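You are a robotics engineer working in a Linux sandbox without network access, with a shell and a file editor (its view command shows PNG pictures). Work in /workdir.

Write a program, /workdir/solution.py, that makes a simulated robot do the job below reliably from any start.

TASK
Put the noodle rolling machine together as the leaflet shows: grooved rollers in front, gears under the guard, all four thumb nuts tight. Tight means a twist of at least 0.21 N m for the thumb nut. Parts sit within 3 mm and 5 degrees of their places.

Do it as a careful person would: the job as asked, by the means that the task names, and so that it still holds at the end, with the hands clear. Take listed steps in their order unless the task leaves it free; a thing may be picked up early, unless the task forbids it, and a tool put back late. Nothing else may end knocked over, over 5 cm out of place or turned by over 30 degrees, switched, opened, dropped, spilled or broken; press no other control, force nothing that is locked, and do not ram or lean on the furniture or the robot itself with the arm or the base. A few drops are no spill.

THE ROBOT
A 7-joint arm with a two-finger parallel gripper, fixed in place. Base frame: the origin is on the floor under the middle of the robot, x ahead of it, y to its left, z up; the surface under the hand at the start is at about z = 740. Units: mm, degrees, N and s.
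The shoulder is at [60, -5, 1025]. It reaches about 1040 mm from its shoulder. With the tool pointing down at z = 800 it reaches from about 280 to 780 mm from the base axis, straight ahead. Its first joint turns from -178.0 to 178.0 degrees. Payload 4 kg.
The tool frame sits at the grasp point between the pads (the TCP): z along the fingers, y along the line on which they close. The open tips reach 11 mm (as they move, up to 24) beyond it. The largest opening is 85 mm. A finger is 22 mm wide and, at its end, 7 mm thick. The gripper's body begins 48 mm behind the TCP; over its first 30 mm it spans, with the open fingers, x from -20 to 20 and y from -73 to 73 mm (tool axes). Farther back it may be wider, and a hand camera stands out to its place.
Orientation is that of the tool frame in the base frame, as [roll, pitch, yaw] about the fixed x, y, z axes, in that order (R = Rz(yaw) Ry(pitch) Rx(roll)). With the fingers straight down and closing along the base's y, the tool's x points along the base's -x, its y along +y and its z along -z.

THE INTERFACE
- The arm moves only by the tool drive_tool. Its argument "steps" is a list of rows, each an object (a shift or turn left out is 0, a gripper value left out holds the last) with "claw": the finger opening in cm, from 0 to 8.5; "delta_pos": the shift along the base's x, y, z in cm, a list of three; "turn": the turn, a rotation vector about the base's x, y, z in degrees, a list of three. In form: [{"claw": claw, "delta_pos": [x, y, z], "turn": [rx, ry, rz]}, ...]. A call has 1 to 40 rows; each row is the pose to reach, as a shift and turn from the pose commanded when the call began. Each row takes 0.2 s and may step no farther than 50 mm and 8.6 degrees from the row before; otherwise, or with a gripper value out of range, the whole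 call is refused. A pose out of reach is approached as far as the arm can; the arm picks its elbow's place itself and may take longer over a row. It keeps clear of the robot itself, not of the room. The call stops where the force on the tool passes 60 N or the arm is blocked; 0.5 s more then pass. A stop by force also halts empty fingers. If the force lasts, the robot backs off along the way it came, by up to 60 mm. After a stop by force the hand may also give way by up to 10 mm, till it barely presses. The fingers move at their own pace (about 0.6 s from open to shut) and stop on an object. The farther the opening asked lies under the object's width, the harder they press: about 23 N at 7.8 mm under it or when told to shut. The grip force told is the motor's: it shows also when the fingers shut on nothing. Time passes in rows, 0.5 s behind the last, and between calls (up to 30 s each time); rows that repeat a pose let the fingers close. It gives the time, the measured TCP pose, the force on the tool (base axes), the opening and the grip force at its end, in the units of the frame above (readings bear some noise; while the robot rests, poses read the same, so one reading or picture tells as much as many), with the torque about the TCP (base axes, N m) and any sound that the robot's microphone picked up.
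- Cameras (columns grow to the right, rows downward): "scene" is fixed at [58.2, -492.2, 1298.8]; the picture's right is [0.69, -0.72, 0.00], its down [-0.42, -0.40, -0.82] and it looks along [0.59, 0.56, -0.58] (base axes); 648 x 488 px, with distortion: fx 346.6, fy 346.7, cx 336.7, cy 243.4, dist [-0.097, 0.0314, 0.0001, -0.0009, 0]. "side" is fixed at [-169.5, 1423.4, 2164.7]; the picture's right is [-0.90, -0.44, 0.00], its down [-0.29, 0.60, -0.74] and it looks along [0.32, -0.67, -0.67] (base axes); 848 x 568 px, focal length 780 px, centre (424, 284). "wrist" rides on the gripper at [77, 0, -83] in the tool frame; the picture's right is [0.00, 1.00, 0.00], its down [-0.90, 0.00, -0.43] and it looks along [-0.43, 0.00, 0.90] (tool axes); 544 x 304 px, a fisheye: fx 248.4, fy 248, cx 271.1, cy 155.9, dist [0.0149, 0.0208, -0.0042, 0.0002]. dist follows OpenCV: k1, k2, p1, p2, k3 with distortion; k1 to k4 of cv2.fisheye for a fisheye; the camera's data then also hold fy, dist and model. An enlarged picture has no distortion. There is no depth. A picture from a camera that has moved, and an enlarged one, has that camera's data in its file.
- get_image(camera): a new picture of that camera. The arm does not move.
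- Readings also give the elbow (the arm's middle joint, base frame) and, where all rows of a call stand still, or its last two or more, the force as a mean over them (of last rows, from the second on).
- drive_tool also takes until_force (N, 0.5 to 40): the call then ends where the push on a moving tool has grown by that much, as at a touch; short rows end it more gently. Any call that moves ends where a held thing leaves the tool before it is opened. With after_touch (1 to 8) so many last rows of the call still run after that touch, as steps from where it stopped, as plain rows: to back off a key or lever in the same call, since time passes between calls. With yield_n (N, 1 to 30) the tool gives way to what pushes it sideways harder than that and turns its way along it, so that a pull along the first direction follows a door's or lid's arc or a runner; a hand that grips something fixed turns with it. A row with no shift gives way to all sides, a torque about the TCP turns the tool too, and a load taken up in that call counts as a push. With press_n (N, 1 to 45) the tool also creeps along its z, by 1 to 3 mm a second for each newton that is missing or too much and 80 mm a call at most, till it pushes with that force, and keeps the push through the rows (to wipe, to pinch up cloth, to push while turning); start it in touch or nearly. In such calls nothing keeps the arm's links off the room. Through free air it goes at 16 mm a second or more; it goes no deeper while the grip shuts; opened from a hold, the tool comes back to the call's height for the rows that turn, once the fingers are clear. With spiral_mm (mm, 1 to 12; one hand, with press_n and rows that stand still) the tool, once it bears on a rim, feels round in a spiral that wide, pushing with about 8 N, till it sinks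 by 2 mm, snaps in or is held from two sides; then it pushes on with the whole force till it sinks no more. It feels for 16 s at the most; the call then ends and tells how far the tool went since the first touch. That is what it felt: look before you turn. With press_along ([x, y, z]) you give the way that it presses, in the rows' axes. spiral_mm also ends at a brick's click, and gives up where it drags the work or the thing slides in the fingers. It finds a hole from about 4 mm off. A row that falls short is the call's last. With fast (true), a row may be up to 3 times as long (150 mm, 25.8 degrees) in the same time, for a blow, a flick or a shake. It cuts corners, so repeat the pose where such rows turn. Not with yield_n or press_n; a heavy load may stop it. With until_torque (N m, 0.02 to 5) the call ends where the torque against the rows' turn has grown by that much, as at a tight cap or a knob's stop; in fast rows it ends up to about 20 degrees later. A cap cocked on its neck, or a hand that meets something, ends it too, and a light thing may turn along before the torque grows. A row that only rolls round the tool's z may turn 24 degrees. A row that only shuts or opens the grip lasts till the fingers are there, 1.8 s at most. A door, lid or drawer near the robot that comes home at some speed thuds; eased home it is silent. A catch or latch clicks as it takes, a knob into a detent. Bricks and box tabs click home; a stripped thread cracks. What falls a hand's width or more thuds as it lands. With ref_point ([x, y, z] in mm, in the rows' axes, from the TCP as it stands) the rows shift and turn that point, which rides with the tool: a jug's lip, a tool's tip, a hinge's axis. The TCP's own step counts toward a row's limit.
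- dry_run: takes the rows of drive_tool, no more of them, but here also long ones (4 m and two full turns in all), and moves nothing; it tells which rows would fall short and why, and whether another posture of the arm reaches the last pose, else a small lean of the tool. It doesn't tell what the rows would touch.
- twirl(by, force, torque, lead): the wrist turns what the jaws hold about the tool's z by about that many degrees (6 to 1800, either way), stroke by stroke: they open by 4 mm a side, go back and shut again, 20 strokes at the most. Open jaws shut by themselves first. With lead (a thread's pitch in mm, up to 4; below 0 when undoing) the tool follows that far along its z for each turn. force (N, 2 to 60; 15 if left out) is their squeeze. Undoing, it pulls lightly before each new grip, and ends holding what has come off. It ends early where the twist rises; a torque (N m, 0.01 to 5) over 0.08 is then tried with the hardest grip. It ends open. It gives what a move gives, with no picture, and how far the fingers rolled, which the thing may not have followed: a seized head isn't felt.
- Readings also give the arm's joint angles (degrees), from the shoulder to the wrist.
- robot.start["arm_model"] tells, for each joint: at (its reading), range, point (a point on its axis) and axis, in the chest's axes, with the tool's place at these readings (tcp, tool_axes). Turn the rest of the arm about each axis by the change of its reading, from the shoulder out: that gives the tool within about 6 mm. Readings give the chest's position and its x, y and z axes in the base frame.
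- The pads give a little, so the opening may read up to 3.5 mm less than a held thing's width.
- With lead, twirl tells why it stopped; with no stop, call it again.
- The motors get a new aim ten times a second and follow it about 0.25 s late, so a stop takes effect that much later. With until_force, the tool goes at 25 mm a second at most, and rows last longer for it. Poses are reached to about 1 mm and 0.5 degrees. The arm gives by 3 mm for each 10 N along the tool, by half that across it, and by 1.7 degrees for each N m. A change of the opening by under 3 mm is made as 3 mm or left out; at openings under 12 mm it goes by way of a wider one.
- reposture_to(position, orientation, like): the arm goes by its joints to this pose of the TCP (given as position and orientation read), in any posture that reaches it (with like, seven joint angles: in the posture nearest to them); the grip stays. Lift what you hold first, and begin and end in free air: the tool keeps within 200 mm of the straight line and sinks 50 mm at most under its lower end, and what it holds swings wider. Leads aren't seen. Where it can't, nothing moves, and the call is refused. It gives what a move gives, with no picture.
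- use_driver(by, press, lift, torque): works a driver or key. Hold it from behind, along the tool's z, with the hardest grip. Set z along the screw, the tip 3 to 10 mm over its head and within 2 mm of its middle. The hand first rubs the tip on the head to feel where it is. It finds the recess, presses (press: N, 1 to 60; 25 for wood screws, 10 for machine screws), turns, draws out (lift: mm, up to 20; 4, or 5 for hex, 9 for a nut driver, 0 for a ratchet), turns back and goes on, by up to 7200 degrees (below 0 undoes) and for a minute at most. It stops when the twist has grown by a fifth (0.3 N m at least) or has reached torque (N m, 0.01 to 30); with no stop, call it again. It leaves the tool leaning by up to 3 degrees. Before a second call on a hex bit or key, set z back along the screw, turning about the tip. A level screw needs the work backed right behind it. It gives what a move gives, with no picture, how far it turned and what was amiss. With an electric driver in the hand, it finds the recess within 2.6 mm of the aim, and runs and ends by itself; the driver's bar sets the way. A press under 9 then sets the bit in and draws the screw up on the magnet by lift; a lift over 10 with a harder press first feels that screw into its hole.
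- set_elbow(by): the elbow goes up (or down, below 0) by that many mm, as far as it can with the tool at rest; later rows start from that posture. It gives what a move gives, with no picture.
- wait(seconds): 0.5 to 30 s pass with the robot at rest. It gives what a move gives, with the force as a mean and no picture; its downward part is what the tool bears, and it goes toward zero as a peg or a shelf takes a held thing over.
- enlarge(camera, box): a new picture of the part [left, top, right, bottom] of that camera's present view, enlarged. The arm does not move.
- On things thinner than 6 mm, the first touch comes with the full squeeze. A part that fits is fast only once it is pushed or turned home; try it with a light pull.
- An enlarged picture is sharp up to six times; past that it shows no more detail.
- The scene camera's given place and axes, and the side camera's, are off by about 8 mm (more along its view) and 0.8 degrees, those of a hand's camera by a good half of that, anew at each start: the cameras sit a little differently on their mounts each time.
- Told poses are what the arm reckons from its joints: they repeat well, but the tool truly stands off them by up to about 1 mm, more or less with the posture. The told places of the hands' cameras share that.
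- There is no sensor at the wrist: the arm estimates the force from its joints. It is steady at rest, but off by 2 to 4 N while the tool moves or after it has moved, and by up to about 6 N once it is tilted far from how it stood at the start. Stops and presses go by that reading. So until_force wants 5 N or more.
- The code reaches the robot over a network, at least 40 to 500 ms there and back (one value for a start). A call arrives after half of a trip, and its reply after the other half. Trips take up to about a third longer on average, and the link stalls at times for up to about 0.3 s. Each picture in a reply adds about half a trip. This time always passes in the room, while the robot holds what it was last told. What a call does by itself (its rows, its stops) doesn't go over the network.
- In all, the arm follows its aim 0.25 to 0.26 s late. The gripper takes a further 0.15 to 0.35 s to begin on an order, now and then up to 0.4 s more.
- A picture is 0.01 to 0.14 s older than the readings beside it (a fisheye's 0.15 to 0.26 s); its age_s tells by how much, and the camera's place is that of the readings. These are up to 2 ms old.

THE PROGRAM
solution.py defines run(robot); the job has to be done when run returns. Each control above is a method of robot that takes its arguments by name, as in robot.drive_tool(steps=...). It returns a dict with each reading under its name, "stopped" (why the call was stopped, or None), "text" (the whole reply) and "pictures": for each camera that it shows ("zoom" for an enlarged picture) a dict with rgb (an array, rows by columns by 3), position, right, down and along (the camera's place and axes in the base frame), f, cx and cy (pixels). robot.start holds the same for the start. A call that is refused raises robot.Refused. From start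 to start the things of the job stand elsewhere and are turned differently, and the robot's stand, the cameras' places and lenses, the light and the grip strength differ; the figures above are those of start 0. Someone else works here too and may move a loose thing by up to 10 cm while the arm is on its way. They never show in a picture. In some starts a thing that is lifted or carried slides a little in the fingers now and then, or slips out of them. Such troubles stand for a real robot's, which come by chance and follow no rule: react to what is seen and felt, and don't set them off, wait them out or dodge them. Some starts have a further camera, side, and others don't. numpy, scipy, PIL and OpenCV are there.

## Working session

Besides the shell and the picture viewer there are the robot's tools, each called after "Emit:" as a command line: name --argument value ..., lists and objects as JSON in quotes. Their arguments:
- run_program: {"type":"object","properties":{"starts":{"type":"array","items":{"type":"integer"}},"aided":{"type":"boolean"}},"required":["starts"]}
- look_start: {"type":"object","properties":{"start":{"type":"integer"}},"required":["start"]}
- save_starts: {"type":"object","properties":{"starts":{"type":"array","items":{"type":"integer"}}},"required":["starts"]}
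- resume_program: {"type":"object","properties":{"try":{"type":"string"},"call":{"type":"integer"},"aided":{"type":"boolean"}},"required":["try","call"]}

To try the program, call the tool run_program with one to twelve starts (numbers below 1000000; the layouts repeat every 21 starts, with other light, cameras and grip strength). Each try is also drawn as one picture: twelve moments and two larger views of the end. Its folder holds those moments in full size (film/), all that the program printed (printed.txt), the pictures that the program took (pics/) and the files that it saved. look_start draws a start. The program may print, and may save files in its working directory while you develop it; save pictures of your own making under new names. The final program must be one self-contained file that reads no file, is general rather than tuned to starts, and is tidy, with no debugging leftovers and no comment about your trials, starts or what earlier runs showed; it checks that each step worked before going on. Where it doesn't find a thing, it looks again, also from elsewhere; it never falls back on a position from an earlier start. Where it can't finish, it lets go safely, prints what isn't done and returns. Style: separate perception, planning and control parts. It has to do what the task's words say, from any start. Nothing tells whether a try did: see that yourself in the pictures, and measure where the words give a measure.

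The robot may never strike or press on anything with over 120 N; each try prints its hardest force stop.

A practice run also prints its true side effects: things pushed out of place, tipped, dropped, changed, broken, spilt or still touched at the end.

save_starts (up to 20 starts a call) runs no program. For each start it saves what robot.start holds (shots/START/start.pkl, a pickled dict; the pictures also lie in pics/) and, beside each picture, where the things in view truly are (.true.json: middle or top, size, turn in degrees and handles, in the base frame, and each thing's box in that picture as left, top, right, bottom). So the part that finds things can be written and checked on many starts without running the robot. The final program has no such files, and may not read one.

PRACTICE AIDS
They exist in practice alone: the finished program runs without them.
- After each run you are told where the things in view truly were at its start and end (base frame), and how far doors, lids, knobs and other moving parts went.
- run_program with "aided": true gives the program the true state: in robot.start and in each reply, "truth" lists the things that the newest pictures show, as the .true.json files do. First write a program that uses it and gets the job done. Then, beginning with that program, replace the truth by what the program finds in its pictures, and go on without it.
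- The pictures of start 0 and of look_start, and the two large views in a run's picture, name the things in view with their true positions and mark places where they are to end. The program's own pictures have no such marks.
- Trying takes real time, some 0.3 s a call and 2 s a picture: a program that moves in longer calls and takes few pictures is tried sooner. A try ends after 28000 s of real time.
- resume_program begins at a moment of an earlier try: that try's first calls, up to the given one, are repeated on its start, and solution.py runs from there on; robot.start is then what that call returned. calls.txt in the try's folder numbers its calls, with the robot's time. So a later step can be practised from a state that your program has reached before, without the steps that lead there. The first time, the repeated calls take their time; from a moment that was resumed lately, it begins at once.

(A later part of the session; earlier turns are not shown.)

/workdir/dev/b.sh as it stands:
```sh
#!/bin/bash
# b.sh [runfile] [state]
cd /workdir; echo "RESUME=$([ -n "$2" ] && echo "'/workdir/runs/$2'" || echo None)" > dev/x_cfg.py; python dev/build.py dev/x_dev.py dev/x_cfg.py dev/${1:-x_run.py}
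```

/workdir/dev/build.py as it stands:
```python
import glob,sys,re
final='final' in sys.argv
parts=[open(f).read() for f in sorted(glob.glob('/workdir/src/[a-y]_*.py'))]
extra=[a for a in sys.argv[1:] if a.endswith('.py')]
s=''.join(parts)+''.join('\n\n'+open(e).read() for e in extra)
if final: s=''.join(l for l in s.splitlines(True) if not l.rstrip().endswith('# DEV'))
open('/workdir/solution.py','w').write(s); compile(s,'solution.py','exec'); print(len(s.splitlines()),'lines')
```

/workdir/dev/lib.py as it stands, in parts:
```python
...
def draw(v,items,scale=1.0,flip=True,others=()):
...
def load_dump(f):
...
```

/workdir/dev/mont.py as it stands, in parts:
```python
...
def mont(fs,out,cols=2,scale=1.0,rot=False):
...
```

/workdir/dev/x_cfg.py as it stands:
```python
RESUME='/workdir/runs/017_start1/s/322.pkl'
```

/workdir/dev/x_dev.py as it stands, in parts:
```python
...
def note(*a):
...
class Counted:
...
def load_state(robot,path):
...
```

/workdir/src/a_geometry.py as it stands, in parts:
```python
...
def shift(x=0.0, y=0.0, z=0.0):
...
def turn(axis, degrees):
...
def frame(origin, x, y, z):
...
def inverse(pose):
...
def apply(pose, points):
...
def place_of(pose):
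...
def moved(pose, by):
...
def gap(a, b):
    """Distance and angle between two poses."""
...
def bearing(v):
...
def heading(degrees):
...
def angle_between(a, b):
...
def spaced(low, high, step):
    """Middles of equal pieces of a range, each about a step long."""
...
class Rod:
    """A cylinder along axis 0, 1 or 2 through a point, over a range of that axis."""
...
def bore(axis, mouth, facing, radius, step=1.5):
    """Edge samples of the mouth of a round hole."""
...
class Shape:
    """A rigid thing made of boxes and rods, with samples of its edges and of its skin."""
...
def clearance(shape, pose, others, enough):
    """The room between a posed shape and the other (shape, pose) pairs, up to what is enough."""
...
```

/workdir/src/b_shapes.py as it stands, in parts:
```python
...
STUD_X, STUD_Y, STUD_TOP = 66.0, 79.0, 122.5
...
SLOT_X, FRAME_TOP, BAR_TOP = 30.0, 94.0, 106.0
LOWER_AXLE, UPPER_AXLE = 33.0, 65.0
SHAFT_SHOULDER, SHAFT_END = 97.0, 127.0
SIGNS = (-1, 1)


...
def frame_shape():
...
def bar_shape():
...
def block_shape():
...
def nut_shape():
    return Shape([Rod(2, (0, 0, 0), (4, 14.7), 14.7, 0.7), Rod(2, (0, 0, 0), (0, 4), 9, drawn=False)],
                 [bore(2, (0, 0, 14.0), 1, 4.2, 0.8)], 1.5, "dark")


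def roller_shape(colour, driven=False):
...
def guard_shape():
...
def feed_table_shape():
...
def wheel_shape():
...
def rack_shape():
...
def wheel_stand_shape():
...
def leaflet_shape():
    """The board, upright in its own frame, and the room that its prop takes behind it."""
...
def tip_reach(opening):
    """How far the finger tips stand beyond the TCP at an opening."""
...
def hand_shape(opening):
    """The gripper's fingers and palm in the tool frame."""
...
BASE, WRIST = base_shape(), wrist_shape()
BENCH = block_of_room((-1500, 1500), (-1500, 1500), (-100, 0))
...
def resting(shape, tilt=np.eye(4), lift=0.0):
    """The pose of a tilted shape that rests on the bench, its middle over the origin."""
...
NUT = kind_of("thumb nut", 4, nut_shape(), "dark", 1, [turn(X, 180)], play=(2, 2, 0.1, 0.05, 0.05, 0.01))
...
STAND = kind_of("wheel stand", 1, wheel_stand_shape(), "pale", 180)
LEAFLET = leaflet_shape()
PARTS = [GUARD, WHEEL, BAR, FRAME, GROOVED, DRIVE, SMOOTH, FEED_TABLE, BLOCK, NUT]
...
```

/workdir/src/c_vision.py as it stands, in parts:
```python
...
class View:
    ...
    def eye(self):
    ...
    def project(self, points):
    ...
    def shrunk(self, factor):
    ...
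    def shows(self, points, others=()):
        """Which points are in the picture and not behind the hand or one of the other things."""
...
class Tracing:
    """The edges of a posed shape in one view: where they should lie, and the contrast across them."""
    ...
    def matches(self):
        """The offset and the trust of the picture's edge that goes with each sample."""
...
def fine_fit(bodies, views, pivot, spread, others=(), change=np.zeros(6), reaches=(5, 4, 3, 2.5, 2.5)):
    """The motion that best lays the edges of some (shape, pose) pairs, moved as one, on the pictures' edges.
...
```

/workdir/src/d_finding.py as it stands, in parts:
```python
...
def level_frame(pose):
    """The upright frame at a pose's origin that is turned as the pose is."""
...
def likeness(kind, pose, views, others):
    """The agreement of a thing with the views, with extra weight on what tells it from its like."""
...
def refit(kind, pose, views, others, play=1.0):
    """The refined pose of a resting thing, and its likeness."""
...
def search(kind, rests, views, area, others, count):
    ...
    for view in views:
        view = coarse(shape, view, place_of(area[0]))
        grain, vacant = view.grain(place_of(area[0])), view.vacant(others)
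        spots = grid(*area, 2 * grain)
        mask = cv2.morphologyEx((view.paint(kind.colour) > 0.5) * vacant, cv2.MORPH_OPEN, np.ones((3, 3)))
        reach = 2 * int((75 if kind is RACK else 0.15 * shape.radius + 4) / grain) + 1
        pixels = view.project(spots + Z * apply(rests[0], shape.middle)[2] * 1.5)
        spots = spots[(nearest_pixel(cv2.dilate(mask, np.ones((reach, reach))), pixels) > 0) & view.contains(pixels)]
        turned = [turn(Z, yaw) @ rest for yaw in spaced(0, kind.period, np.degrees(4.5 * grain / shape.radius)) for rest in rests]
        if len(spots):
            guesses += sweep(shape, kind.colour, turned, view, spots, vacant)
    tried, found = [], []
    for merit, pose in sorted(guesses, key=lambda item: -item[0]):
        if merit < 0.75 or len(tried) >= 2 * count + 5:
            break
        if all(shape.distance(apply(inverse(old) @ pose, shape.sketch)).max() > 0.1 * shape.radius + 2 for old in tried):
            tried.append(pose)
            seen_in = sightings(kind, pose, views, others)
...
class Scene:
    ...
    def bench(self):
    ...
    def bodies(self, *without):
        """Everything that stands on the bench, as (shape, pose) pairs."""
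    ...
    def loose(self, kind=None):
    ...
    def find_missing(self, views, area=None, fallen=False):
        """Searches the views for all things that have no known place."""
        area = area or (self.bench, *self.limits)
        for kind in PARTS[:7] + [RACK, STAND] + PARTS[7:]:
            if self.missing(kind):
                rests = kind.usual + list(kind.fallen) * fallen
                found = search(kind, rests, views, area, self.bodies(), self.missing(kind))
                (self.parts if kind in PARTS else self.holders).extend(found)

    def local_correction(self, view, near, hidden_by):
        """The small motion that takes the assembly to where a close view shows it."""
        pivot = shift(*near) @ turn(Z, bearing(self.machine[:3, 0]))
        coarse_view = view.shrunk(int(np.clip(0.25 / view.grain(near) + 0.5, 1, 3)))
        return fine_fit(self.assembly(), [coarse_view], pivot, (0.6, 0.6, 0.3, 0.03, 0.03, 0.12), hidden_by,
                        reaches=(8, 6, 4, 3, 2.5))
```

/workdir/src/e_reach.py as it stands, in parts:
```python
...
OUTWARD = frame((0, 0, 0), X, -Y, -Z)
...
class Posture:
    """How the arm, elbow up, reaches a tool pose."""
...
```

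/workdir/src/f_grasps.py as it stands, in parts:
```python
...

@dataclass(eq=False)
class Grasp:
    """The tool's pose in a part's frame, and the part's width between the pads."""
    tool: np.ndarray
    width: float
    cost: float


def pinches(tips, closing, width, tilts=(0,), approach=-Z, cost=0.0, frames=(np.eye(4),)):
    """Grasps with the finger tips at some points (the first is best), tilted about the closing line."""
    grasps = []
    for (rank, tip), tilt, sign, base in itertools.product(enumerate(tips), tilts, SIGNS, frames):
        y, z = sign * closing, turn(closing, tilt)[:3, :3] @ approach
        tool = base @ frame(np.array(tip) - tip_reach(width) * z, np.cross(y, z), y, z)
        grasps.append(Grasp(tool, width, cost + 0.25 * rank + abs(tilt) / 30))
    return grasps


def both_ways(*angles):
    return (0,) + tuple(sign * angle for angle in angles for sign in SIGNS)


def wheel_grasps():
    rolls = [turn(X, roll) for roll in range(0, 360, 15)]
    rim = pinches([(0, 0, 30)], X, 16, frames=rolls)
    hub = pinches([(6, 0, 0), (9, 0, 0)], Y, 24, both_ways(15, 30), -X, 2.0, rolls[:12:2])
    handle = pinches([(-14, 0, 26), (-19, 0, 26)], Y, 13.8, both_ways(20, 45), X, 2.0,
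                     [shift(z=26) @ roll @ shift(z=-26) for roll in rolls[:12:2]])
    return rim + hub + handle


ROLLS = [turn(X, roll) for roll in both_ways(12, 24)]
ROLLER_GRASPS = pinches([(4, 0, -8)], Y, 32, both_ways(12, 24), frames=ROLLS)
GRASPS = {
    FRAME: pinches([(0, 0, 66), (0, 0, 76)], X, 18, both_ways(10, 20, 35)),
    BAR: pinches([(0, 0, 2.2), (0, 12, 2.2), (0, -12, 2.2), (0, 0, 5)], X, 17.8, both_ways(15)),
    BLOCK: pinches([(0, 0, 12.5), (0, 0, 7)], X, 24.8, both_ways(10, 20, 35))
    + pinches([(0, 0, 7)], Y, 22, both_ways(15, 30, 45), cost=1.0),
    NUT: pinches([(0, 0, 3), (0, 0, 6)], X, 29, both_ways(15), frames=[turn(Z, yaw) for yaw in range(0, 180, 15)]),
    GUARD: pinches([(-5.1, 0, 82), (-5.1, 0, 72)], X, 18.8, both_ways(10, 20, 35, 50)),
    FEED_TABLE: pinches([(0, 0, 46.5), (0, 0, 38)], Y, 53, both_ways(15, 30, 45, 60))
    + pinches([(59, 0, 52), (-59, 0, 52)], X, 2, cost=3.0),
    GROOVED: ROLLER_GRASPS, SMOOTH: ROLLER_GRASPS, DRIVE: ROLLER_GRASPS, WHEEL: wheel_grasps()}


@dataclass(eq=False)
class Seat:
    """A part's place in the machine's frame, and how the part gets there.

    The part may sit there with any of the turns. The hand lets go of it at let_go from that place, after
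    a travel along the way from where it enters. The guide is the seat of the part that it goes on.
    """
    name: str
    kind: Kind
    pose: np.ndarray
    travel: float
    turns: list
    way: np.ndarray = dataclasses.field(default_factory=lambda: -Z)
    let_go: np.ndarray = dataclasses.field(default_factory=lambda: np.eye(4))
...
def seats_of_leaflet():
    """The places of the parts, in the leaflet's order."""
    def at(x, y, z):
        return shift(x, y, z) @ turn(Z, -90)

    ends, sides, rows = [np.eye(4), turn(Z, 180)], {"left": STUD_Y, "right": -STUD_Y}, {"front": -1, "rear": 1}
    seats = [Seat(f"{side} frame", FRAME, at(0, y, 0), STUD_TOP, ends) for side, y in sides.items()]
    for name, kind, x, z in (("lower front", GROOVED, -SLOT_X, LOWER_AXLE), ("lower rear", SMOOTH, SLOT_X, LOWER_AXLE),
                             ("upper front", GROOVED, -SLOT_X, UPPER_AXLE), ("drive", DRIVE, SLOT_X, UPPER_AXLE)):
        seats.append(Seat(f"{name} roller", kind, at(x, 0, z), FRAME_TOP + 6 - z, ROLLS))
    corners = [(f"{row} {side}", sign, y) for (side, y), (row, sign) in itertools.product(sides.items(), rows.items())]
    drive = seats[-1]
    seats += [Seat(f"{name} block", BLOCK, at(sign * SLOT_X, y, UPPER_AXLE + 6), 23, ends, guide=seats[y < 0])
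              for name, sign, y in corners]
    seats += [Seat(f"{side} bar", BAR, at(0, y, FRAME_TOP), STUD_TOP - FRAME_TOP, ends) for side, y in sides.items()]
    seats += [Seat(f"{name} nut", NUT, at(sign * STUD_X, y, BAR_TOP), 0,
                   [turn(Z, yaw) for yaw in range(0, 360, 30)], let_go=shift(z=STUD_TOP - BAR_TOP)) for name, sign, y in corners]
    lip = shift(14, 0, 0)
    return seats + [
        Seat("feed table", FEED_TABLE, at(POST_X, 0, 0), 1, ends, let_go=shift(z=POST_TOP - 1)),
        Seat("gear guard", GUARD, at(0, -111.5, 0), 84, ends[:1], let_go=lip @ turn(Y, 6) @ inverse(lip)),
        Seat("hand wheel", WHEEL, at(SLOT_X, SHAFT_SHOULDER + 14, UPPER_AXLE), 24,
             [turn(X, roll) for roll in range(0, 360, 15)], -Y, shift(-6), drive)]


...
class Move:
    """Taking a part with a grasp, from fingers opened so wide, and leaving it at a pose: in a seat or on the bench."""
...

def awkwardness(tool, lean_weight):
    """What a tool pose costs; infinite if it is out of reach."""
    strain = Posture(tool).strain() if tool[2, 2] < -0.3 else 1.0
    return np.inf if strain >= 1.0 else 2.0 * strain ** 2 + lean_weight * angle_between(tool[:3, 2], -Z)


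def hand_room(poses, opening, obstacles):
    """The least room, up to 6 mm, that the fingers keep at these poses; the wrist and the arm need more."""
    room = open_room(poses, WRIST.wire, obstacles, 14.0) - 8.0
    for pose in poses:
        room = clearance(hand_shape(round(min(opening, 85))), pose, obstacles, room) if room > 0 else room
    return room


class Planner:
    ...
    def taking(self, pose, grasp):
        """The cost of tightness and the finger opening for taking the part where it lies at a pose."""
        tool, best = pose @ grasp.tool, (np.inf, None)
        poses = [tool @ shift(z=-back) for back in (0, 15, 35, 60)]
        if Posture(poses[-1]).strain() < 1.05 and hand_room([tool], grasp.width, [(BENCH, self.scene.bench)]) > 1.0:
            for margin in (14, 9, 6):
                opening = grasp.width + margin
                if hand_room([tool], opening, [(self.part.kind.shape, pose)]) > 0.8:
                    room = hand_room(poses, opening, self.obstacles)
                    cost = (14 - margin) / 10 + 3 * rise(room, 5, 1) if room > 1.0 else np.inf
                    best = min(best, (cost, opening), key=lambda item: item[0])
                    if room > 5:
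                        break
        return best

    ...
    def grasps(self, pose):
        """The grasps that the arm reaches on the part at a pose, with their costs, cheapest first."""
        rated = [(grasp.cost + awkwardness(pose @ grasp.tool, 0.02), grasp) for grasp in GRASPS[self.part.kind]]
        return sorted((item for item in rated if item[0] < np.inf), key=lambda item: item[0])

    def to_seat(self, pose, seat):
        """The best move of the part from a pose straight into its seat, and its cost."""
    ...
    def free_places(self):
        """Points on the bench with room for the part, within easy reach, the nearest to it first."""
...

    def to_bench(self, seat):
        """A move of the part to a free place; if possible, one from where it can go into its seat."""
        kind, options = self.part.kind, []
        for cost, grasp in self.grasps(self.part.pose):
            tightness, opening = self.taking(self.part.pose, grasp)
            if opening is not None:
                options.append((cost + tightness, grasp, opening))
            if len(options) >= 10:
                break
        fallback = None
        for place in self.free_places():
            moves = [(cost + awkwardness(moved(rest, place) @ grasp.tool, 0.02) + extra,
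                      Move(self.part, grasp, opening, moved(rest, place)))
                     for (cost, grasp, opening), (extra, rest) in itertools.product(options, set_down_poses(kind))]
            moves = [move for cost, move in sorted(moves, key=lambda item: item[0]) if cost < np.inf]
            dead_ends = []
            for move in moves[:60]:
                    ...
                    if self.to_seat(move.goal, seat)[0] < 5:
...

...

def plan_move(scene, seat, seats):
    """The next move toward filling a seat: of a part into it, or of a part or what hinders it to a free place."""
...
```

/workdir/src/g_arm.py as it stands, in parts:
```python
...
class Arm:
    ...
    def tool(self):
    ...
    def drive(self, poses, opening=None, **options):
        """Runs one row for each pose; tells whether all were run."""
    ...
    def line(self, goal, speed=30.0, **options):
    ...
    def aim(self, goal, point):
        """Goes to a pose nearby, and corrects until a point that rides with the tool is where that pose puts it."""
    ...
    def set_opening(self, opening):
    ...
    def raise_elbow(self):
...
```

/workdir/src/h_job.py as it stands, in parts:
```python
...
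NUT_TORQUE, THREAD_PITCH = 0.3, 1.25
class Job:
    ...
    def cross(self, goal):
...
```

View /workdir/pics/a.png

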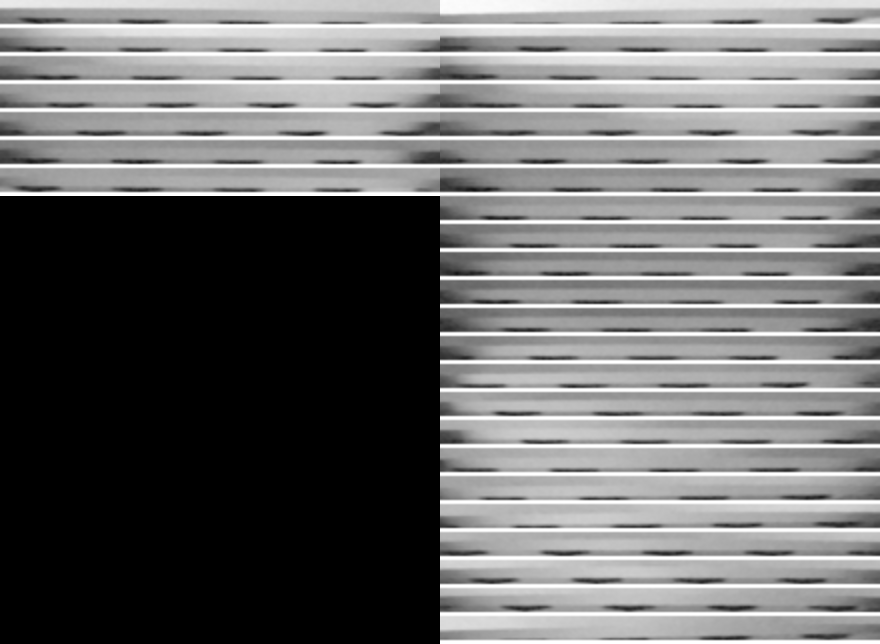

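```bash
cd /workdir; cat > dev/x_exp.py <<'E'
def twist_now(arm,n):
    v=[]
    for i in range(n): arm.reply=arm.robot.wait(seconds=0.5); v.append(arm.reply['torque'][2])
    return np.round(v,2)
def run(robot):
    robot=Counted(robot); job=load_state(robot,RESUME); arm=job.arm
    seat=next(s for s in job.seats if s.part is None)
    c=apply(job.scene.machine,place_of(seat.pose))
    t=moved(turn(Z,70)@OUTWARD,c+[0,0,2+tip_reach(29)])
    arm.aim(t,np.zeros(3)); arm.raise_elbow()
    for k,limit in enumerate((None,None,None,None,0.25,0.25,0.35,0.35,0.45,0.45,0.6)):
        a=twist_now(arm,1); arm.set_opening(0); t0=arm.tool
        arm.drive([arm.tool@turn(Z,j) for j in np.arange(1,12)*1.2],**({'until_torque':limit} if limit else {}))
        first=arm.reply['torque'][2]; st=arm.reply['stopped']; g=gap(t0,arm.tool)[1]; b=twist_now(arm,3)
        arm.set_opening(36); note(limit,'before',a,'end',first,b,'open',twist_now(arm,1),'turned %.1f %.1f'%(g,gap(t0,arm.tool)[1]),bool(st))
E
dev/b.sh x_exp.py 017_start1/s/322.pkl
```

```text
1828 lines
```

Emit:
resume_program --try "017_start1" --call 322

```text
start 1: the program ran to its end; ended at 871 s after 96 calls; force stops 0; side effects: none; picture: runs/021_start1/film.png
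truly, at the start (base frame, mm): side frame middle [527.0, -191.0, 787.0], turned -97.0 degrees; clamp bar middle [355.0, -255.0, 746.0], turned 0.0 degrees; side frame middle [651.0, -256.0, 787.0], turned -94.0 degrees; clamp bar middle [397.0, -236.0, 746.0], turned -6.0 degrees; grooved roller middle [352.0, 271.0, 764.0], turned -70.0 degrees; grooved roller middle [410.0, 291.0, 764.0], turned -70.0 degrees; smooth roller middle [469.0, 312.0, 764.0], turned -70.0 degrees; drive roller middle [522.0, 348.0, 764.0], turned -70.0 degrees; bearing block middle [316.0, -276.0, 751.0], turned 175.0 degrees; bearing block middle [614.0, -426.0, 751.0], turned 16.0 degrees; bearing block middle [461.0, -443.0, 751.0], turned 168.0 degrees; bearing block middle [641.0, -75.0, 751.0], turned 147.0 degrees; gear guard middle [769.0, -354.0, 786.0], turned -67.0 degrees; feed table middle [630.0, 388.0, 771.0], turned -92.0 degrees; hand wheel middle [854.0, 369.0, 782.0], turned -72.0 degrees; thumb nut middle [473.0, -357.0, 747.0], turned -63.0 degrees
truly, at the end (base frame, mm): side frame middle [500.0, 79.0, 801.0], turned -90.0 degrees; clamp bar middle [499.0, -79.0, 854.0], turned 90.0 degrees; side frame middle [500.0, -79.0, 801.0], turned -90.0 degrees; clamp bar middle [500.0, 78.0, 854.0], turned -90.0 degrees; grooved roller middle [470.0, -4.0, 820.0], turned -90.0 degrees; grooved roller middle [470.0, -4.0, 788.0], turned -90.0 degrees; smooth roller middle [530.0, -4.0, 788.0], turned -90.0 degrees; drive roller middle [530.0, 11.0, 820.0], turned -90.0 degrees; bearing block middle [530.0, -79.0, 836.0], turned 90.0 degrees; bearing block middle [470.0, -79.0, 836.0], turned 90.0 degrees; bearing block middle [470.0, 79.0, 836.0], turned -90.0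 degrees; bearing block middle [530.0, 79.0, 836.0], turned 90.0 degrees; gear guard middle [769.0, -354.0, 786.0], turned -67.0 degrees; feed table middle [630.0, 388.0, 771.0], turned -92.0 degrees; hand wheel middle [854.0, 369.0, 782.0], turned -72.0 degrees; thumb nut middle [473.0, -357.0, 747.0], turned -63.0 degrees
```

```bash
cd /workdir; cut -c1-330 runs/021_start1/log.txt
```

```text
[338] None before [-0.03] end 0.3 [0.31 0.26 0.28] open [-0.06] turned 12.5 13.2 False
[346] None before [-0.06] end 0.14 [0.02 0.06 0.07] open [-0.08] turned 12.6 13.1 False
[354] None before [-0.08] end 0.0 [ 0.   -0.37 -0.31] open [-0.07] turned 13.3 13.1 False
[362] None before [-0.07] end 0.06 [-0.17 -0.08  0.07] open [-0.17] turned 12.5 13.3 False
[370] 0.25 before [-0.17] end -0.13 [-0.12  0.03  0.29] open [0.02] turned 0.5 0.2 True
[378] 0.25 before [0.02] end 0.19 [ 0.19  0.17 -0.14] open [0.02] turned 13.1 13.4 False
[386] 0.35 before [0.03] end 0.34 [ 0.28  0.23 -0.06] open [-0.14] turned 12.3 13.0 False
[394] 0.35 before [-0.14] end -0.19 [ 0.03 -0.1  -0.01] open [-0.07] turned 0.2 0.3 True
[402] 0.45 before [-0.07] end 0.02 [ 0.14 -0.11  0.01] open [-0.01] turned 0.6 0.3 True
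[410] 0.45 before [0.] end 0.16 [0.14 0.12 0.02] open [0.02] turned 12.8 13.2 False
[418] 0.6 before [0.02] end 0.27 [-0.01  0.19 -0.15] open [0.03] turned 12.9 13.4 False
```

```bash
cd /workdir/dev; cat > t_nut.py <<'E'
from lib import *
def nut(R=14.5,top=14.7,low=4,rd=0.7,hole=4.2,hz=14.0,mouth=5.0):
    return Shape([Rod(2,(0,0,0),(low,top),R,rd),Rod(2,(0,0,0),(0,low),9,drawn=False)],[bore(2,(0,0,hz),1,hole,0.8)]+([bore(2,(0,0,top),1,mouth,0.8)] if mouth else []),1.5,'dark')
F=sorted(glob.glob('/workdir/runs/015*/d/*_hold.pkl')+glob.glob('/workdir/runs/015*/d/*_see.pkl')+glob.glob('/workdir/runs/017*/d/*_hold.pkl')+glob.glob('/workdir/runs/020*/d/00[12]*nut.pkl'))
D=[(f,)+load_dump(f) for f in F]; D=[(f,v.shrunk(2) if 'see' not in f else v,B[0][1]) for f,v,B,O in D if B[0][0] is NUT.shape]
def cost(x,show=False):
    sh=nut(*x); tot=[]
    for f,v,p in D:
        p=level_frame(p); p=fine_fit([(sh,p)],[v],p,(2,2,2,.01,.01,.01))@p
        t=Tracing(sh,p,v,(),2.5); o,tr=t.matches(); tot.append(np.mean(tr*np.exp(-(o/0.7)**2)))
        if show: print(f[-16:],place_of(inverse(v.screens[0][1])@p),place_of(p),'%.2f'%tot[-1])
    return -np.mean(tot)
x=np.array([14.5,14.7,4,0.7,4.2,14.0,5.0]); best=cost(x)
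for step in (0.4,0.2,0.1):
    for rep in range(2):
        for k in (0,2,3,4,5,6):
            for s in (1,-1):
                y=x.copy(); y[k]+=s*step
                if y[3]<0: continue
                c=cost(y)
                if c<best: best,x=c,y; break
    print(step,x,best)
cost(x,True)
ims=[]
for f,v,p in (D[0],D[1],D[-1]):
    sh=nut(*x); p=level_frame(p); p=fine_fit([(sh,p)],[v],p,(2,2,2,.01,.01,.01))@p; ims.append(draw(v,[(sh,p)],440/v.size[0]))
mont(ims,'/workdir/pics/a.png',3)
E
OMP_NUM_THREADS=1 timeout 560 python t_nut.py
```

```text
0.4 [14.9 14.7  4.8  0.7  4.2 14.   5. ] -0.5518084367601874
0.2 [14.9 14.7  5.   0.7  4.2 14.   5. ] -0.5528608885722703
0.1 [15.  14.7  4.9  0.9  4.2 14.   5. ] -0.5842031974579659
/009_294_see.pkl [  0.02   0.8  108.04] [ 362.99 -497.55  738.76] 0.55
010_301_hold.pkl [-0.7   0.09 27.22] [433.88  78.57 906.48] 0.65
/013_313_see.pkl [  0.18   0.73 108.07] [ 473.46 -356.19  738.42] 0.56
014_320_hold.pkl [-1.53  0.04 28.14] [566.05  78.01 905.26] 0.57
/017_335_see.pkl [ -0.52  -0.57 107.85] [ 520.49 -461.59  738.95] 0.54
018_342_hold.pkl [-0.62  0.08 27.53] [433.7  -79.05 905.48] 0.66
/021_358_see.pkl [ -1.15   0.7  108.66] [ 470.19 -251.43  738.04] 0.57
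022_364_hold.pkl [-0.93 -0.02 27.78] [566.05 -79.56 905.12] 0.66
002_301_hold.pkl [-1.34 -0.02 28.68] [434.21  77.62 904.93] 0.54
/001_328_nut.pkl [-0.73 -0.16 26.72] [434.05  78.45 859.78] 0.55
/002_330_nut.pkl [-1.06  0.02 26.87] [434.03  78.36 859.63] 0.56
```

View /workdir/pics/a.png

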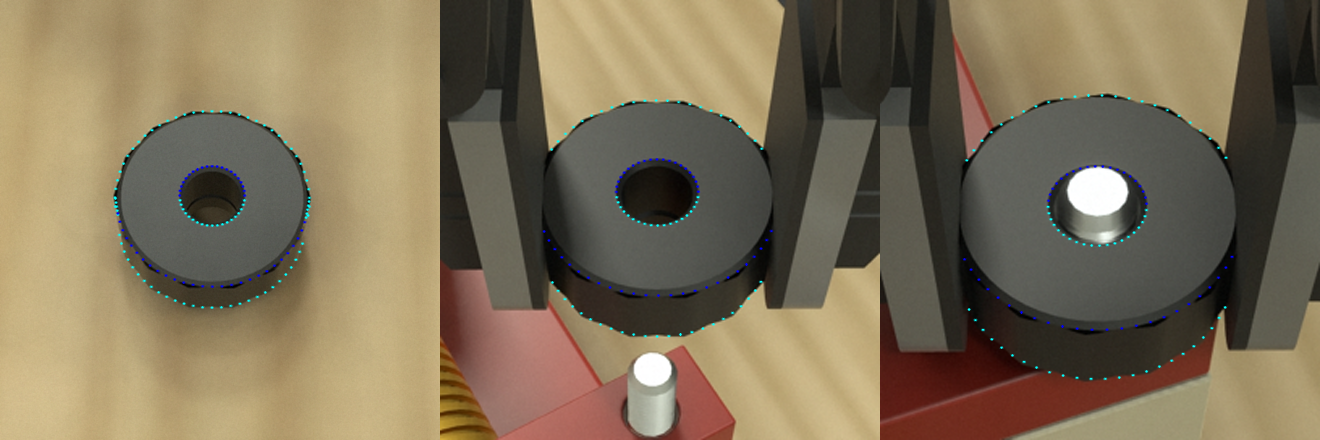

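```bash
cd /workdir; python - <<'E'
p='src/b_shapes.py'; s=open(p).read()
s=s.replace('''    return Shape([Rod(2, (0, 0, 0), (4, 14.7), 14.7, 0.7), Rod(2, (0, 0, 0), (0, 4), 9, drawn=False)],
                 [bore(2, (0, 0, 14.0), 1, 4.2, 0.8)], 1.5, "dark")''','''    return Shape([Rod(2, (0, 0, 0), (4.8, NUT_TOP), 14.8, 0.9), Rod(2, (0, 0, 0), (0, 4.8), 9, 0.5)],
                 [bore(2, (0, 0, NUT_TOP), 1, 5.0, 0.8), bore(2, (0, 0, 0), -1, 5.0, 0.8)], 1.5, "dark")''')
s=s.replace("SHAFT_SHOULDER, SHAFT_END = 97.0, 127.0\n","SHAFT_SHOULDER, SHAFT_END = 97.0, 127.0\nNUT_TOP, KNURL_RIDGES, THREAD_PITCH = 14.7, 14, 1.25\n")
a=s.index('@dataclass(eq=False)\nclass Kind:'); b=s.index('LEAFLET = leaflet_shape()')
s=s[:a]+'''@dataclass(eq=False)
class Kind:
    """A sort of thing: how it looks, how it may lie, and how well that fixes its pose.

    The rests are lists of resting poses, from the usual ones to those that are hardest to set right.
    """
    name: str
    count: int
    shape: Shape
    colour: str
    period: float
    rests: list
    play: tuple = (3, 3, 0.1, 0.05, 0.05, 4)
    telltale: Shape = None

    def rank(self, pose):
        """Which of the lists of rests a pose is nearest to."""
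        return int(np.argmin([min(angle_between(pose[2, :3], rest[2, :3]) for rest in rests) for rests in self.rests]))


def kind_of(name, count, shape, colour, period, *falls, **more):
    rests = [[resting(shape, tilt) for tilt in tilts] for tilts in ([np.eye(4)], *falls)]
    return Kind(name, count, shape, colour, period, rests, **more)


def roller_kind(name, count, colour, driven=False):
    shape = roller_shape(colour, driven)
    spigot = Shape([Rod(0, (0, 0, 0), (-SHAFT_END, -SHAFT_SHOULDER - 5), 4.9, 0.5)], step=1.0) if driven else None
    return Kind(name, count, shape, colour, 360, [[resting(shape, lift=7.3)], [resting(shape)]],
                (3, 3, 0.15, 0.01, 0.1, 2), spigot)


def wheel_kind():
    shape = wheel_shape()
    rests = [[resting(shape, turn(X, roll)) for roll in range(0, 360, 30)],
             [resting(shape, turn(Y, 79) @ turn(X, roll)) for roll in range(0, 360, 45)], [resting(shape, turn(Y, -66))]]
    return Kind("hand wheel", 1, shape, "red", 360, rests, (3, 3, 1.2, 12, 2, 6))


FRAME = kind_of("side frame", 2, frame_shape(), "pale", 180, [turn(Y, 93.7), turn(Y, -93.7)])
BAR = kind_of("clamp bar", 2, bar_shape(), "red", 180, [turn(Y, 90)])
BLOCK = kind_of("bearing block", 4, block_shape(), "brass", 180, [turn(X, 90)], [turn(Y, 90)], play=(2, 2, 0.1, 0.05, 0.05, 6))
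NUT = kind_of("thumb nut", 4, nut_shape(), "dark", 360, [turn(X, 90)], [turn(X, 180)], play=(2, 2, 0.1, 0.05, 0.05, 6))
GUARD = kind_of("gear guard", 1, guard_shape(), "green", 360, [turn(Y, 96.3)], [turn(Y, -90)])
FEED_TABLE = kind_of("feed table", 1, feed_table_shape(), "grey", 180, [turn(X, 76.5), turn(X, -76.5)], [turn(X, 180)])
GROOVED, SMOOTH = roller_kind("grooved roller", 2, "brass"), roller_kind("smooth roller", 1, "grey")
DRIVE, WHEEL = roller_kind("drive roller", 1, "grey", True), wheel_kind()
RACK = kind_of("roller rack", 1, rack_shape(), "pale", 180)
STAND = kind_of("wheel stand", 1, wheel_stand_shape(), "pale", 180)
'''+s[b:]
open(p,'w').write(s)

p='src/d_finding.py'; s=open(p).read()
s=s.replace('''        turned = [turn(Z, yaw) @ rest for yaw in spaced(0, kind.period, np.degrees(4.5 * grain / shape.radius)) for rest in rests]
''','''        yaws = spaced(0, kind.period, np.degrees(4.5 * grain / shape.radius))
        turned = [turn(Z, yaw) @ rest for rest in rests for yaw in (yaws[:1] if kind is NUT and abs(rest[2, 2]) > 0.99 else yaws)]
''')
s=s.replace('''                rests = kind.usual + list(kind.fallen) * fallen
''','''                rests = sum(kind.rests, []) if fallen or kind is WHEEL else kind.rests[0]
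''')
s=s.replace('''    def local_correction(self''','''    def verify(self, views):
        """Forgets the loose parts that views of their places don't show there."""
        for part in self.loose():
            others = self.bodies(part)
            points = apply(part.pose, part.kind.shape.sketch)
            seen_in = [view for view in views if view.shows(points, others).mean() > 0.7][:3]
            if seen_in and likeness(part.kind, part.pose, seen_in, others) < 0.4:
                part.pose, merit = refit(part.kind, part.pose, seen_in, others)
                if merit < 0.45:
                    note('  gone', part.kind.name, part.middle, merit)  # DEV
                    self.parts.remove(part)

    def local_correction(self''')
s+='''

def knurl_angle(view, pose):
    """How far a thumb nut is turned, within the angle between two ridges of its knurl."""
    angles = np.radians(bearing(view.eye - place_of(pose)) + np.arange(-51.5, 51.5, 0.5))
    radii = np.linspace(13, 15, 12)[:, None]
    rim = np.stack(np.broadcast_arrays(radii * np.cos(angles), radii * np.sin(angles), NUT_TOP - 0.5), -1)
    shade = cv2.remap(view.tone.mean(2), view.project(rim + place_of(pose)).astype(np.float32), None, cv2.INTER_LINEAR).min(0)
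    shade = shade - np.polyval(np.polyfit(angles, shade, 2), angles)
    return np.degrees(np.angle(shade @ np.exp(1j * KNURL_RIDGES * angles))) / KNURL_RIDGES
'''
open(p,'w').write(s)

p='src/f_grasps.py'; s=open(p).read()
a=s.index('def pinches('); b=s.index('@dataclass(eq=False)\nclass Seat')
s=s[:a]+'''def both_ways(*angles):
    return (0,) + tuple(sign * angle for angle in angles for sign in SIGNS)


ALL_ROUND = tuple(range(-165, 181, 15))


def pinches(point, closing, width, depths, tilts=(0,), approach=-Z, asides=(0,), cost=0.0, frames=(np.eye(4),)):
    """Grasps about a point, tilted about the closing line.

    The finger tips reach beyond the point by one of the depths and stand off it by one of the asides; the first is best.
    """
    grasps = []
    for (rank, depth), aside, tilt, sign in itertools.product(enumerate(depths), asides, tilts, SIGNS):
        y, z = sign * closing, turn(closing, tilt)[:3, :3] @ approach
        tool = frame(point + (depth - tip_reach(width)) * z + aside * np.cross(y, z), np.cross(y, z), y, z)
        grasps += [Grasp(base @ tool, width, cost + 0.25 * rank + abs(aside) / 30) for base in frames]
    return grasps


def wheel_grasps():
    rolls = [turn(X, roll) for roll in ALL_ROUND]
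    rim = pinches((0, 0, 36), X, 16, (6, 10), both_ways(20), frames=rolls)
    hub = pinches((14, 0, 0), Y, 24, (5, 2.5), both_ways(15), -X, cost=2.0, frames=rolls[:12:2])
    handle = pinches((-22, 0, 26), Y, 13.8, (8, 3), both_ways(30, 60), X, cost=2.0,
                     frames=[shift(z=26) @ roll @ shift(z=-26) for roll in rolls[:12:2]])
    return rim + hub + handle


def feed_table_grasps():
    ends = [np.eye(4), turn(Z, 180)]
    return (pinches((0, 0, 48), Y, 53, (1.5, 10), ALL_ROUND, cost=0.0)
            + pinches((0, 0, 15), X, 60, (8, 3), ALL_ROUND, cost=2.0)
            + pinches((59, 0, 58), X, 2, (6, 3, 0), both_ways(15, 30, 45), cost=3.0, frames=ends))


ROLLS = [turn(X, roll) for roll in both_ways(12, 24)]
ROLLER_GRASPS = pinches((4, 0, 0), Y, 32, (8,), both_ways(12, 24), asides=(0, -25, 25), frames=ROLLS)
GRASPS = {
    FRAME: pinches((0, 0, 82), X, 18, (16, 6), both_ways(10, 20, 35))
    + pinches((0, 0, 80), Y, 46.4, (-4, -8), ALL_ROUND, cost=3.0),
    BAR: pinches((0, 0, 6), X, 17.8, (3.8, 1), both_ways(15) + (165, 180, 195), asides=(0, -12, 12))
    + pinches((0, 0, 6), Z, 12, (0,), (0, 180), X, cost=1.0),
    BLOCK: pinches((0, 0, 11), X, 24.8, (-1.5, 4), ALL_ROUND, asides=(0, -4, 4))
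    + pinches((0, 0, 11), Y, 22, (4, 1), ALL_ROUND, asides=(0, -4, 4), cost=1.0),
    NUT: pinches((0, 0, 9.5), X, 29, (6.5, 3), ALL_ROUND, asides=(0, -5, 5), frames=[turn(Z, yaw) for yaw in range(0, 180, 15)]),
    GUARD: pinches((-5.1, 0, 90), X, 18.8, (8, 18), both_ways(10, 20, 35, 50))
    + pinches((-7, 54, 60), Y, 4, (5, 1), ALL_ROUND, cost=3.0) + pinches((-7, -54, 60), Y, 4, (5, 1), ALL_ROUND, cost=3.0),
    FEED_TABLE: feed_table_grasps(), WHEEL: wheel_grasps(), GROOVED: ROLLER_GRASPS, SMOOTH: ROLLER_GRASPS, DRIVE: ROLLER_GRASPS}


def twins(shape):
    """The turns about its middle that leave a block or a bar looking the same."""
    return [shift(*shape.middle) @ spin @ shift(*-shape.middle) for spin in (np.eye(4), turn(Z, 180), turn(X, 180), turn(Y, 180))]


@functools.lru_cache(maxsize=None)
def set_down_poses(kind, rank):
    """The poses, each with a cost, from which a part that is let go comes to lie in the rests of a rank."""
    shape, rests = kind.shape, kind.rests[rank]
    if kind is WHEEL:
        return [(abs(rest[2, 2] + 1) * (rank == 0), rest) for rest in rests]
    if kind in (BLOCK, BAR):
        rests = [rest @ twin for rest in rests for twin in twins(shape)]
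    if kind is NUT and rank == 1:
        rests = [rest @ turn(Z, yaw) for rest in rests for yaw in ALL_ROUND]
    tilts = {BAR: [(Y, 48), (Y, -48)], BLOCK: [(axis, 20) for axis in (X, -X, Y, -Y)],
             NUT: [(heading(yaw), 25) for yaw in ALL_ROUND] * (rank == 0)}.get(kind, [])
    return ([(0.0, resting(shape, rest)) for rest in rests]
            + [(1.0, resting(shape, turn(*tilt) @ rest)) for rest in rests for tilt in tilts])


'''+s[b:]
s=s.replace('''    seats += [Seat(f"{name} block", BLOCK, at(sign * SLOT_X, y, UPPER_AXLE + 6), 23, ends, guide=seats[y < 0])''','''    seats += [Seat(f"{name} block", BLOCK, at(sign * SLOT_X, y, UPPER_AXLE + 6), 23, twins(BLOCK.shape), guide=seats[y < 0])''')
s=s.replace('''STUD_TOP - FRAME_TOP, ends) for side''','''STUD_TOP - FRAME_TOP, twins(BAR.shape))
              for side''')
s=s.replace('''    seats += [Seat(f"{name} nut", NUT, at(sign * STUD_X, y, BAR_TOP), 0,
                   [turn(Z, yaw) for yaw in range(0, 360, 30)], let_go=shift(z=STUD_TOP - BAR_TOP)) for name, sign, y in corners]''','''    seats += [Seat(f"{name} nut", NUT, at(sign * STUD_X, y, BAR_TOP), STUD_TOP - BAR_TOP - 8,
                   [turn(Z, yaw) for yaw in range(0, 360, 30)], let_go=shift(z=8)) for name, sign, y in corners]''')
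a=s.index('def awkwardness('); b=s.index('def hand_room(')
s=s[:a]+'''def lean_of(tool):
    return math.degrees(math.acos(max(-1.0, min(1.0, -tool[2, 2]))))


def awkwardness(tool, lean_weight):
    """What a tool pose costs; infinite if it is out of reach."""
    strain = Posture(tool).strain() if lean_of(tool) < 78 else 1.0
    return np.inf if strain >= 1.0 else 2.0 * strain ** 2 + lean_weight * lean_of(tool)


def above_bench(tool, opening, height):
    """Whether the hand keeps off a bench of some height."""
    lowest = [(shape.sketch @ tool[2, :3]).min() + tool[2, 3] - height for shape in (hand_shape(round(opening)), WRIST)]
    return lowest[0] > 1.0 and lowest[1] > 9.0


'''+s[b:]
s=s.replace('''        if Posture(poses[-1]).strain() < 1.05 and hand_room([tool], grasp.width, [(BENCH, self.scene.bench)]) > 1.0:
            for margin in (14, 9, 6):''','''        if Posture(poses[-1]).strain() < 1.05:
            for margin in (14, 9, 6, 3.5):''')
s=s.replace('''        rated = [(grasp.cost + awkwardness(pose @ grasp.tool, 0.02), grasp) for grasp in GRASPS[self.part.kind]]
''','''        tools = [(pose @ grasp.tool, grasp) for grasp in GRASPS[self.part.kind]]
        rated = [(grasp.cost + awkwardness(tool, 0.05), grasp) for tool, grasp in tools
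                 if lean_of(tool) < 78 and above_bench(tool, grasp.width, self.scene.bench[2, 3])]
''')
a=s.index('    def to_bench(self'); b=s.index('def plan_move(')
s=s[:a]+'''    def turnings(self, rank):
        """The few cheapest ways to take the part and lay it in the rests of a rank: (cost, grasp, opening, rest)."""
        ways, found, checked = [], [], {}
        for cost, grasp in self.grasps(self.part.pose):
            for extra, rest in set_down_poses(self.part.kind, rank):
                tool = rest @ grasp.tool
                if lean_of(tool) < 78 and above_bench(tool, grasp.width + 6, 0.0):
                    ways.append((cost + extra + 0.03 * lean_of(tool), grasp, rest))
        for cost, grasp, rest in sorted(ways, key=lambda way: way[0]):
            if grasp not in checked:
                tightness, opening = checked[grasp] = self.taking(self.part.pose, grasp)
                found += [(cost + tightness, grasp, opening, rest)] * (opening is not None)
            if len(found) >= 8:
                break
        return found

    def to_bench(self, seat):
        """A move of the part to a free place, where it lies as well as can be; best so that it can go into its seat."""
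        kind, places = self.part.kind, self.free_places()
        for rank in range(kind.rank(self.part.pose) + 1):
            turnings, fallback = self.turnings(rank), None
            for place in places:
                moves = [(cost, Move(self.part, grasp, opening, moved(turn(Z, yaw) @ rest, place)))
                         for cost, grasp, opening, rest in turnings for yaw in range(0, 360, 30)]
                moves = [(cost + awkwardness(move.goal @ move.grasp.tool, 0.0), move) for cost, move in moves]
                dead_ends = []
                for cost, move in sorted(moves, key=lambda item: item[0])[:40]:
                    if (cost < np.inf and not any(np.allclose(move.goal, goal) for goal in dead_ends) and len(dead_ends) < 6
                            and clearance(kind.shape, move.goal, self.obstacles, 20) >= 20
                            and hand_room([move.goal @ move.grasp.tool], move.grasp.width + 10, self.obstacles) > 5):
                        if rank or self.to_seat(move.goal, seat)[0] < 6:
                            return move
                        fallback = fallback or move
                        dead_ends.append(move.goal)
            if fallback:
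                return fallback
        return None


'''+s[b:]
open(p,'w').write(s)
E
sed -n '/def plan_move/,$p' src/f_grasps.py | head -5; cat dev/t_plan.py
```

```text
def plan_move(scene, seat, seats):
    """The next move toward filling a seat: of a part into it, or of a part or what hinders it to a free place."""
    parts = scene.loose(seat.kind)
    cost, move = min((Planner(scene, part).to_seat(part.pose, seat) for part in parts), key=lambda item: item[0])
    if cost < 6:
from lib import *
KN={k.name:k for k in PARTS}
bases=pickle.load(open('bases.pkl','rb'))
def scene_of(i):
    f=f'found{i}.pkl'; d=pickle.load(open(f,'rb')); sc=Scene(level_frame(d['M'])); sc.limits=np.array([d['xr'],d['yr']]); sc.leaflet=d['leaflet']; sc.unseen=[]
    KK=dict(KN); KK.update({k.name:k for k in (RACK,STAND)})
    for n,T in d['things']: (sc.parts if n in KN else sc.holders).append(Thing(KK[n],T))
    return sc
if __name__=='__main__':
  for i in map(int,sys.argv[1:]):
    sc=scene_of(i); seats=seats_of_leaflet(); out=f'{i}: '
    for seat in seats:
        for k in range(4):
            if not sc.loose(seat.kind): out+=f' [{seat.name} missing]'; break
            t0=time.time(); m=plan_move(sc,seat,seats); dt=time.time()-t0
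            if m is None: out+=f' [{seat.name} NONE {dt:.0f}s]'; break
            a,b=m.part.pose@m.grasp.tool,m.goal@m.grasp.tool
            la,lb=angle_between(a[:3,2],-Z),angle_between(b[:3,2],-Z)
            if m.seat is None or la>5 or lb>5 or dt>2 or m.opening-m.grasp.width<14: out+=f' [{seat.name}: {m.part.kind.name if m.seat is None else ""}{"->bench" if m.seat is None else ""} w{m.grasp.width:.0f}+{m.opening-m.grasp.width:.0f} lean {la:.0f}/{lb:.0f} {dt:.0f}s]'
            m.part.pose=m.goal
            if m.seat: m.part.pose=m.goal@inverse(seat.let_go) if seat.kind in (GUARD,FEED_TABLE) else m.goal; m.part.fitted=True; seat.part=m.part; break
            
        if seat.kind is NUT and seat.part: seat.part.pose=sc.machine@seat.pose
    print(out,flush=True)
```

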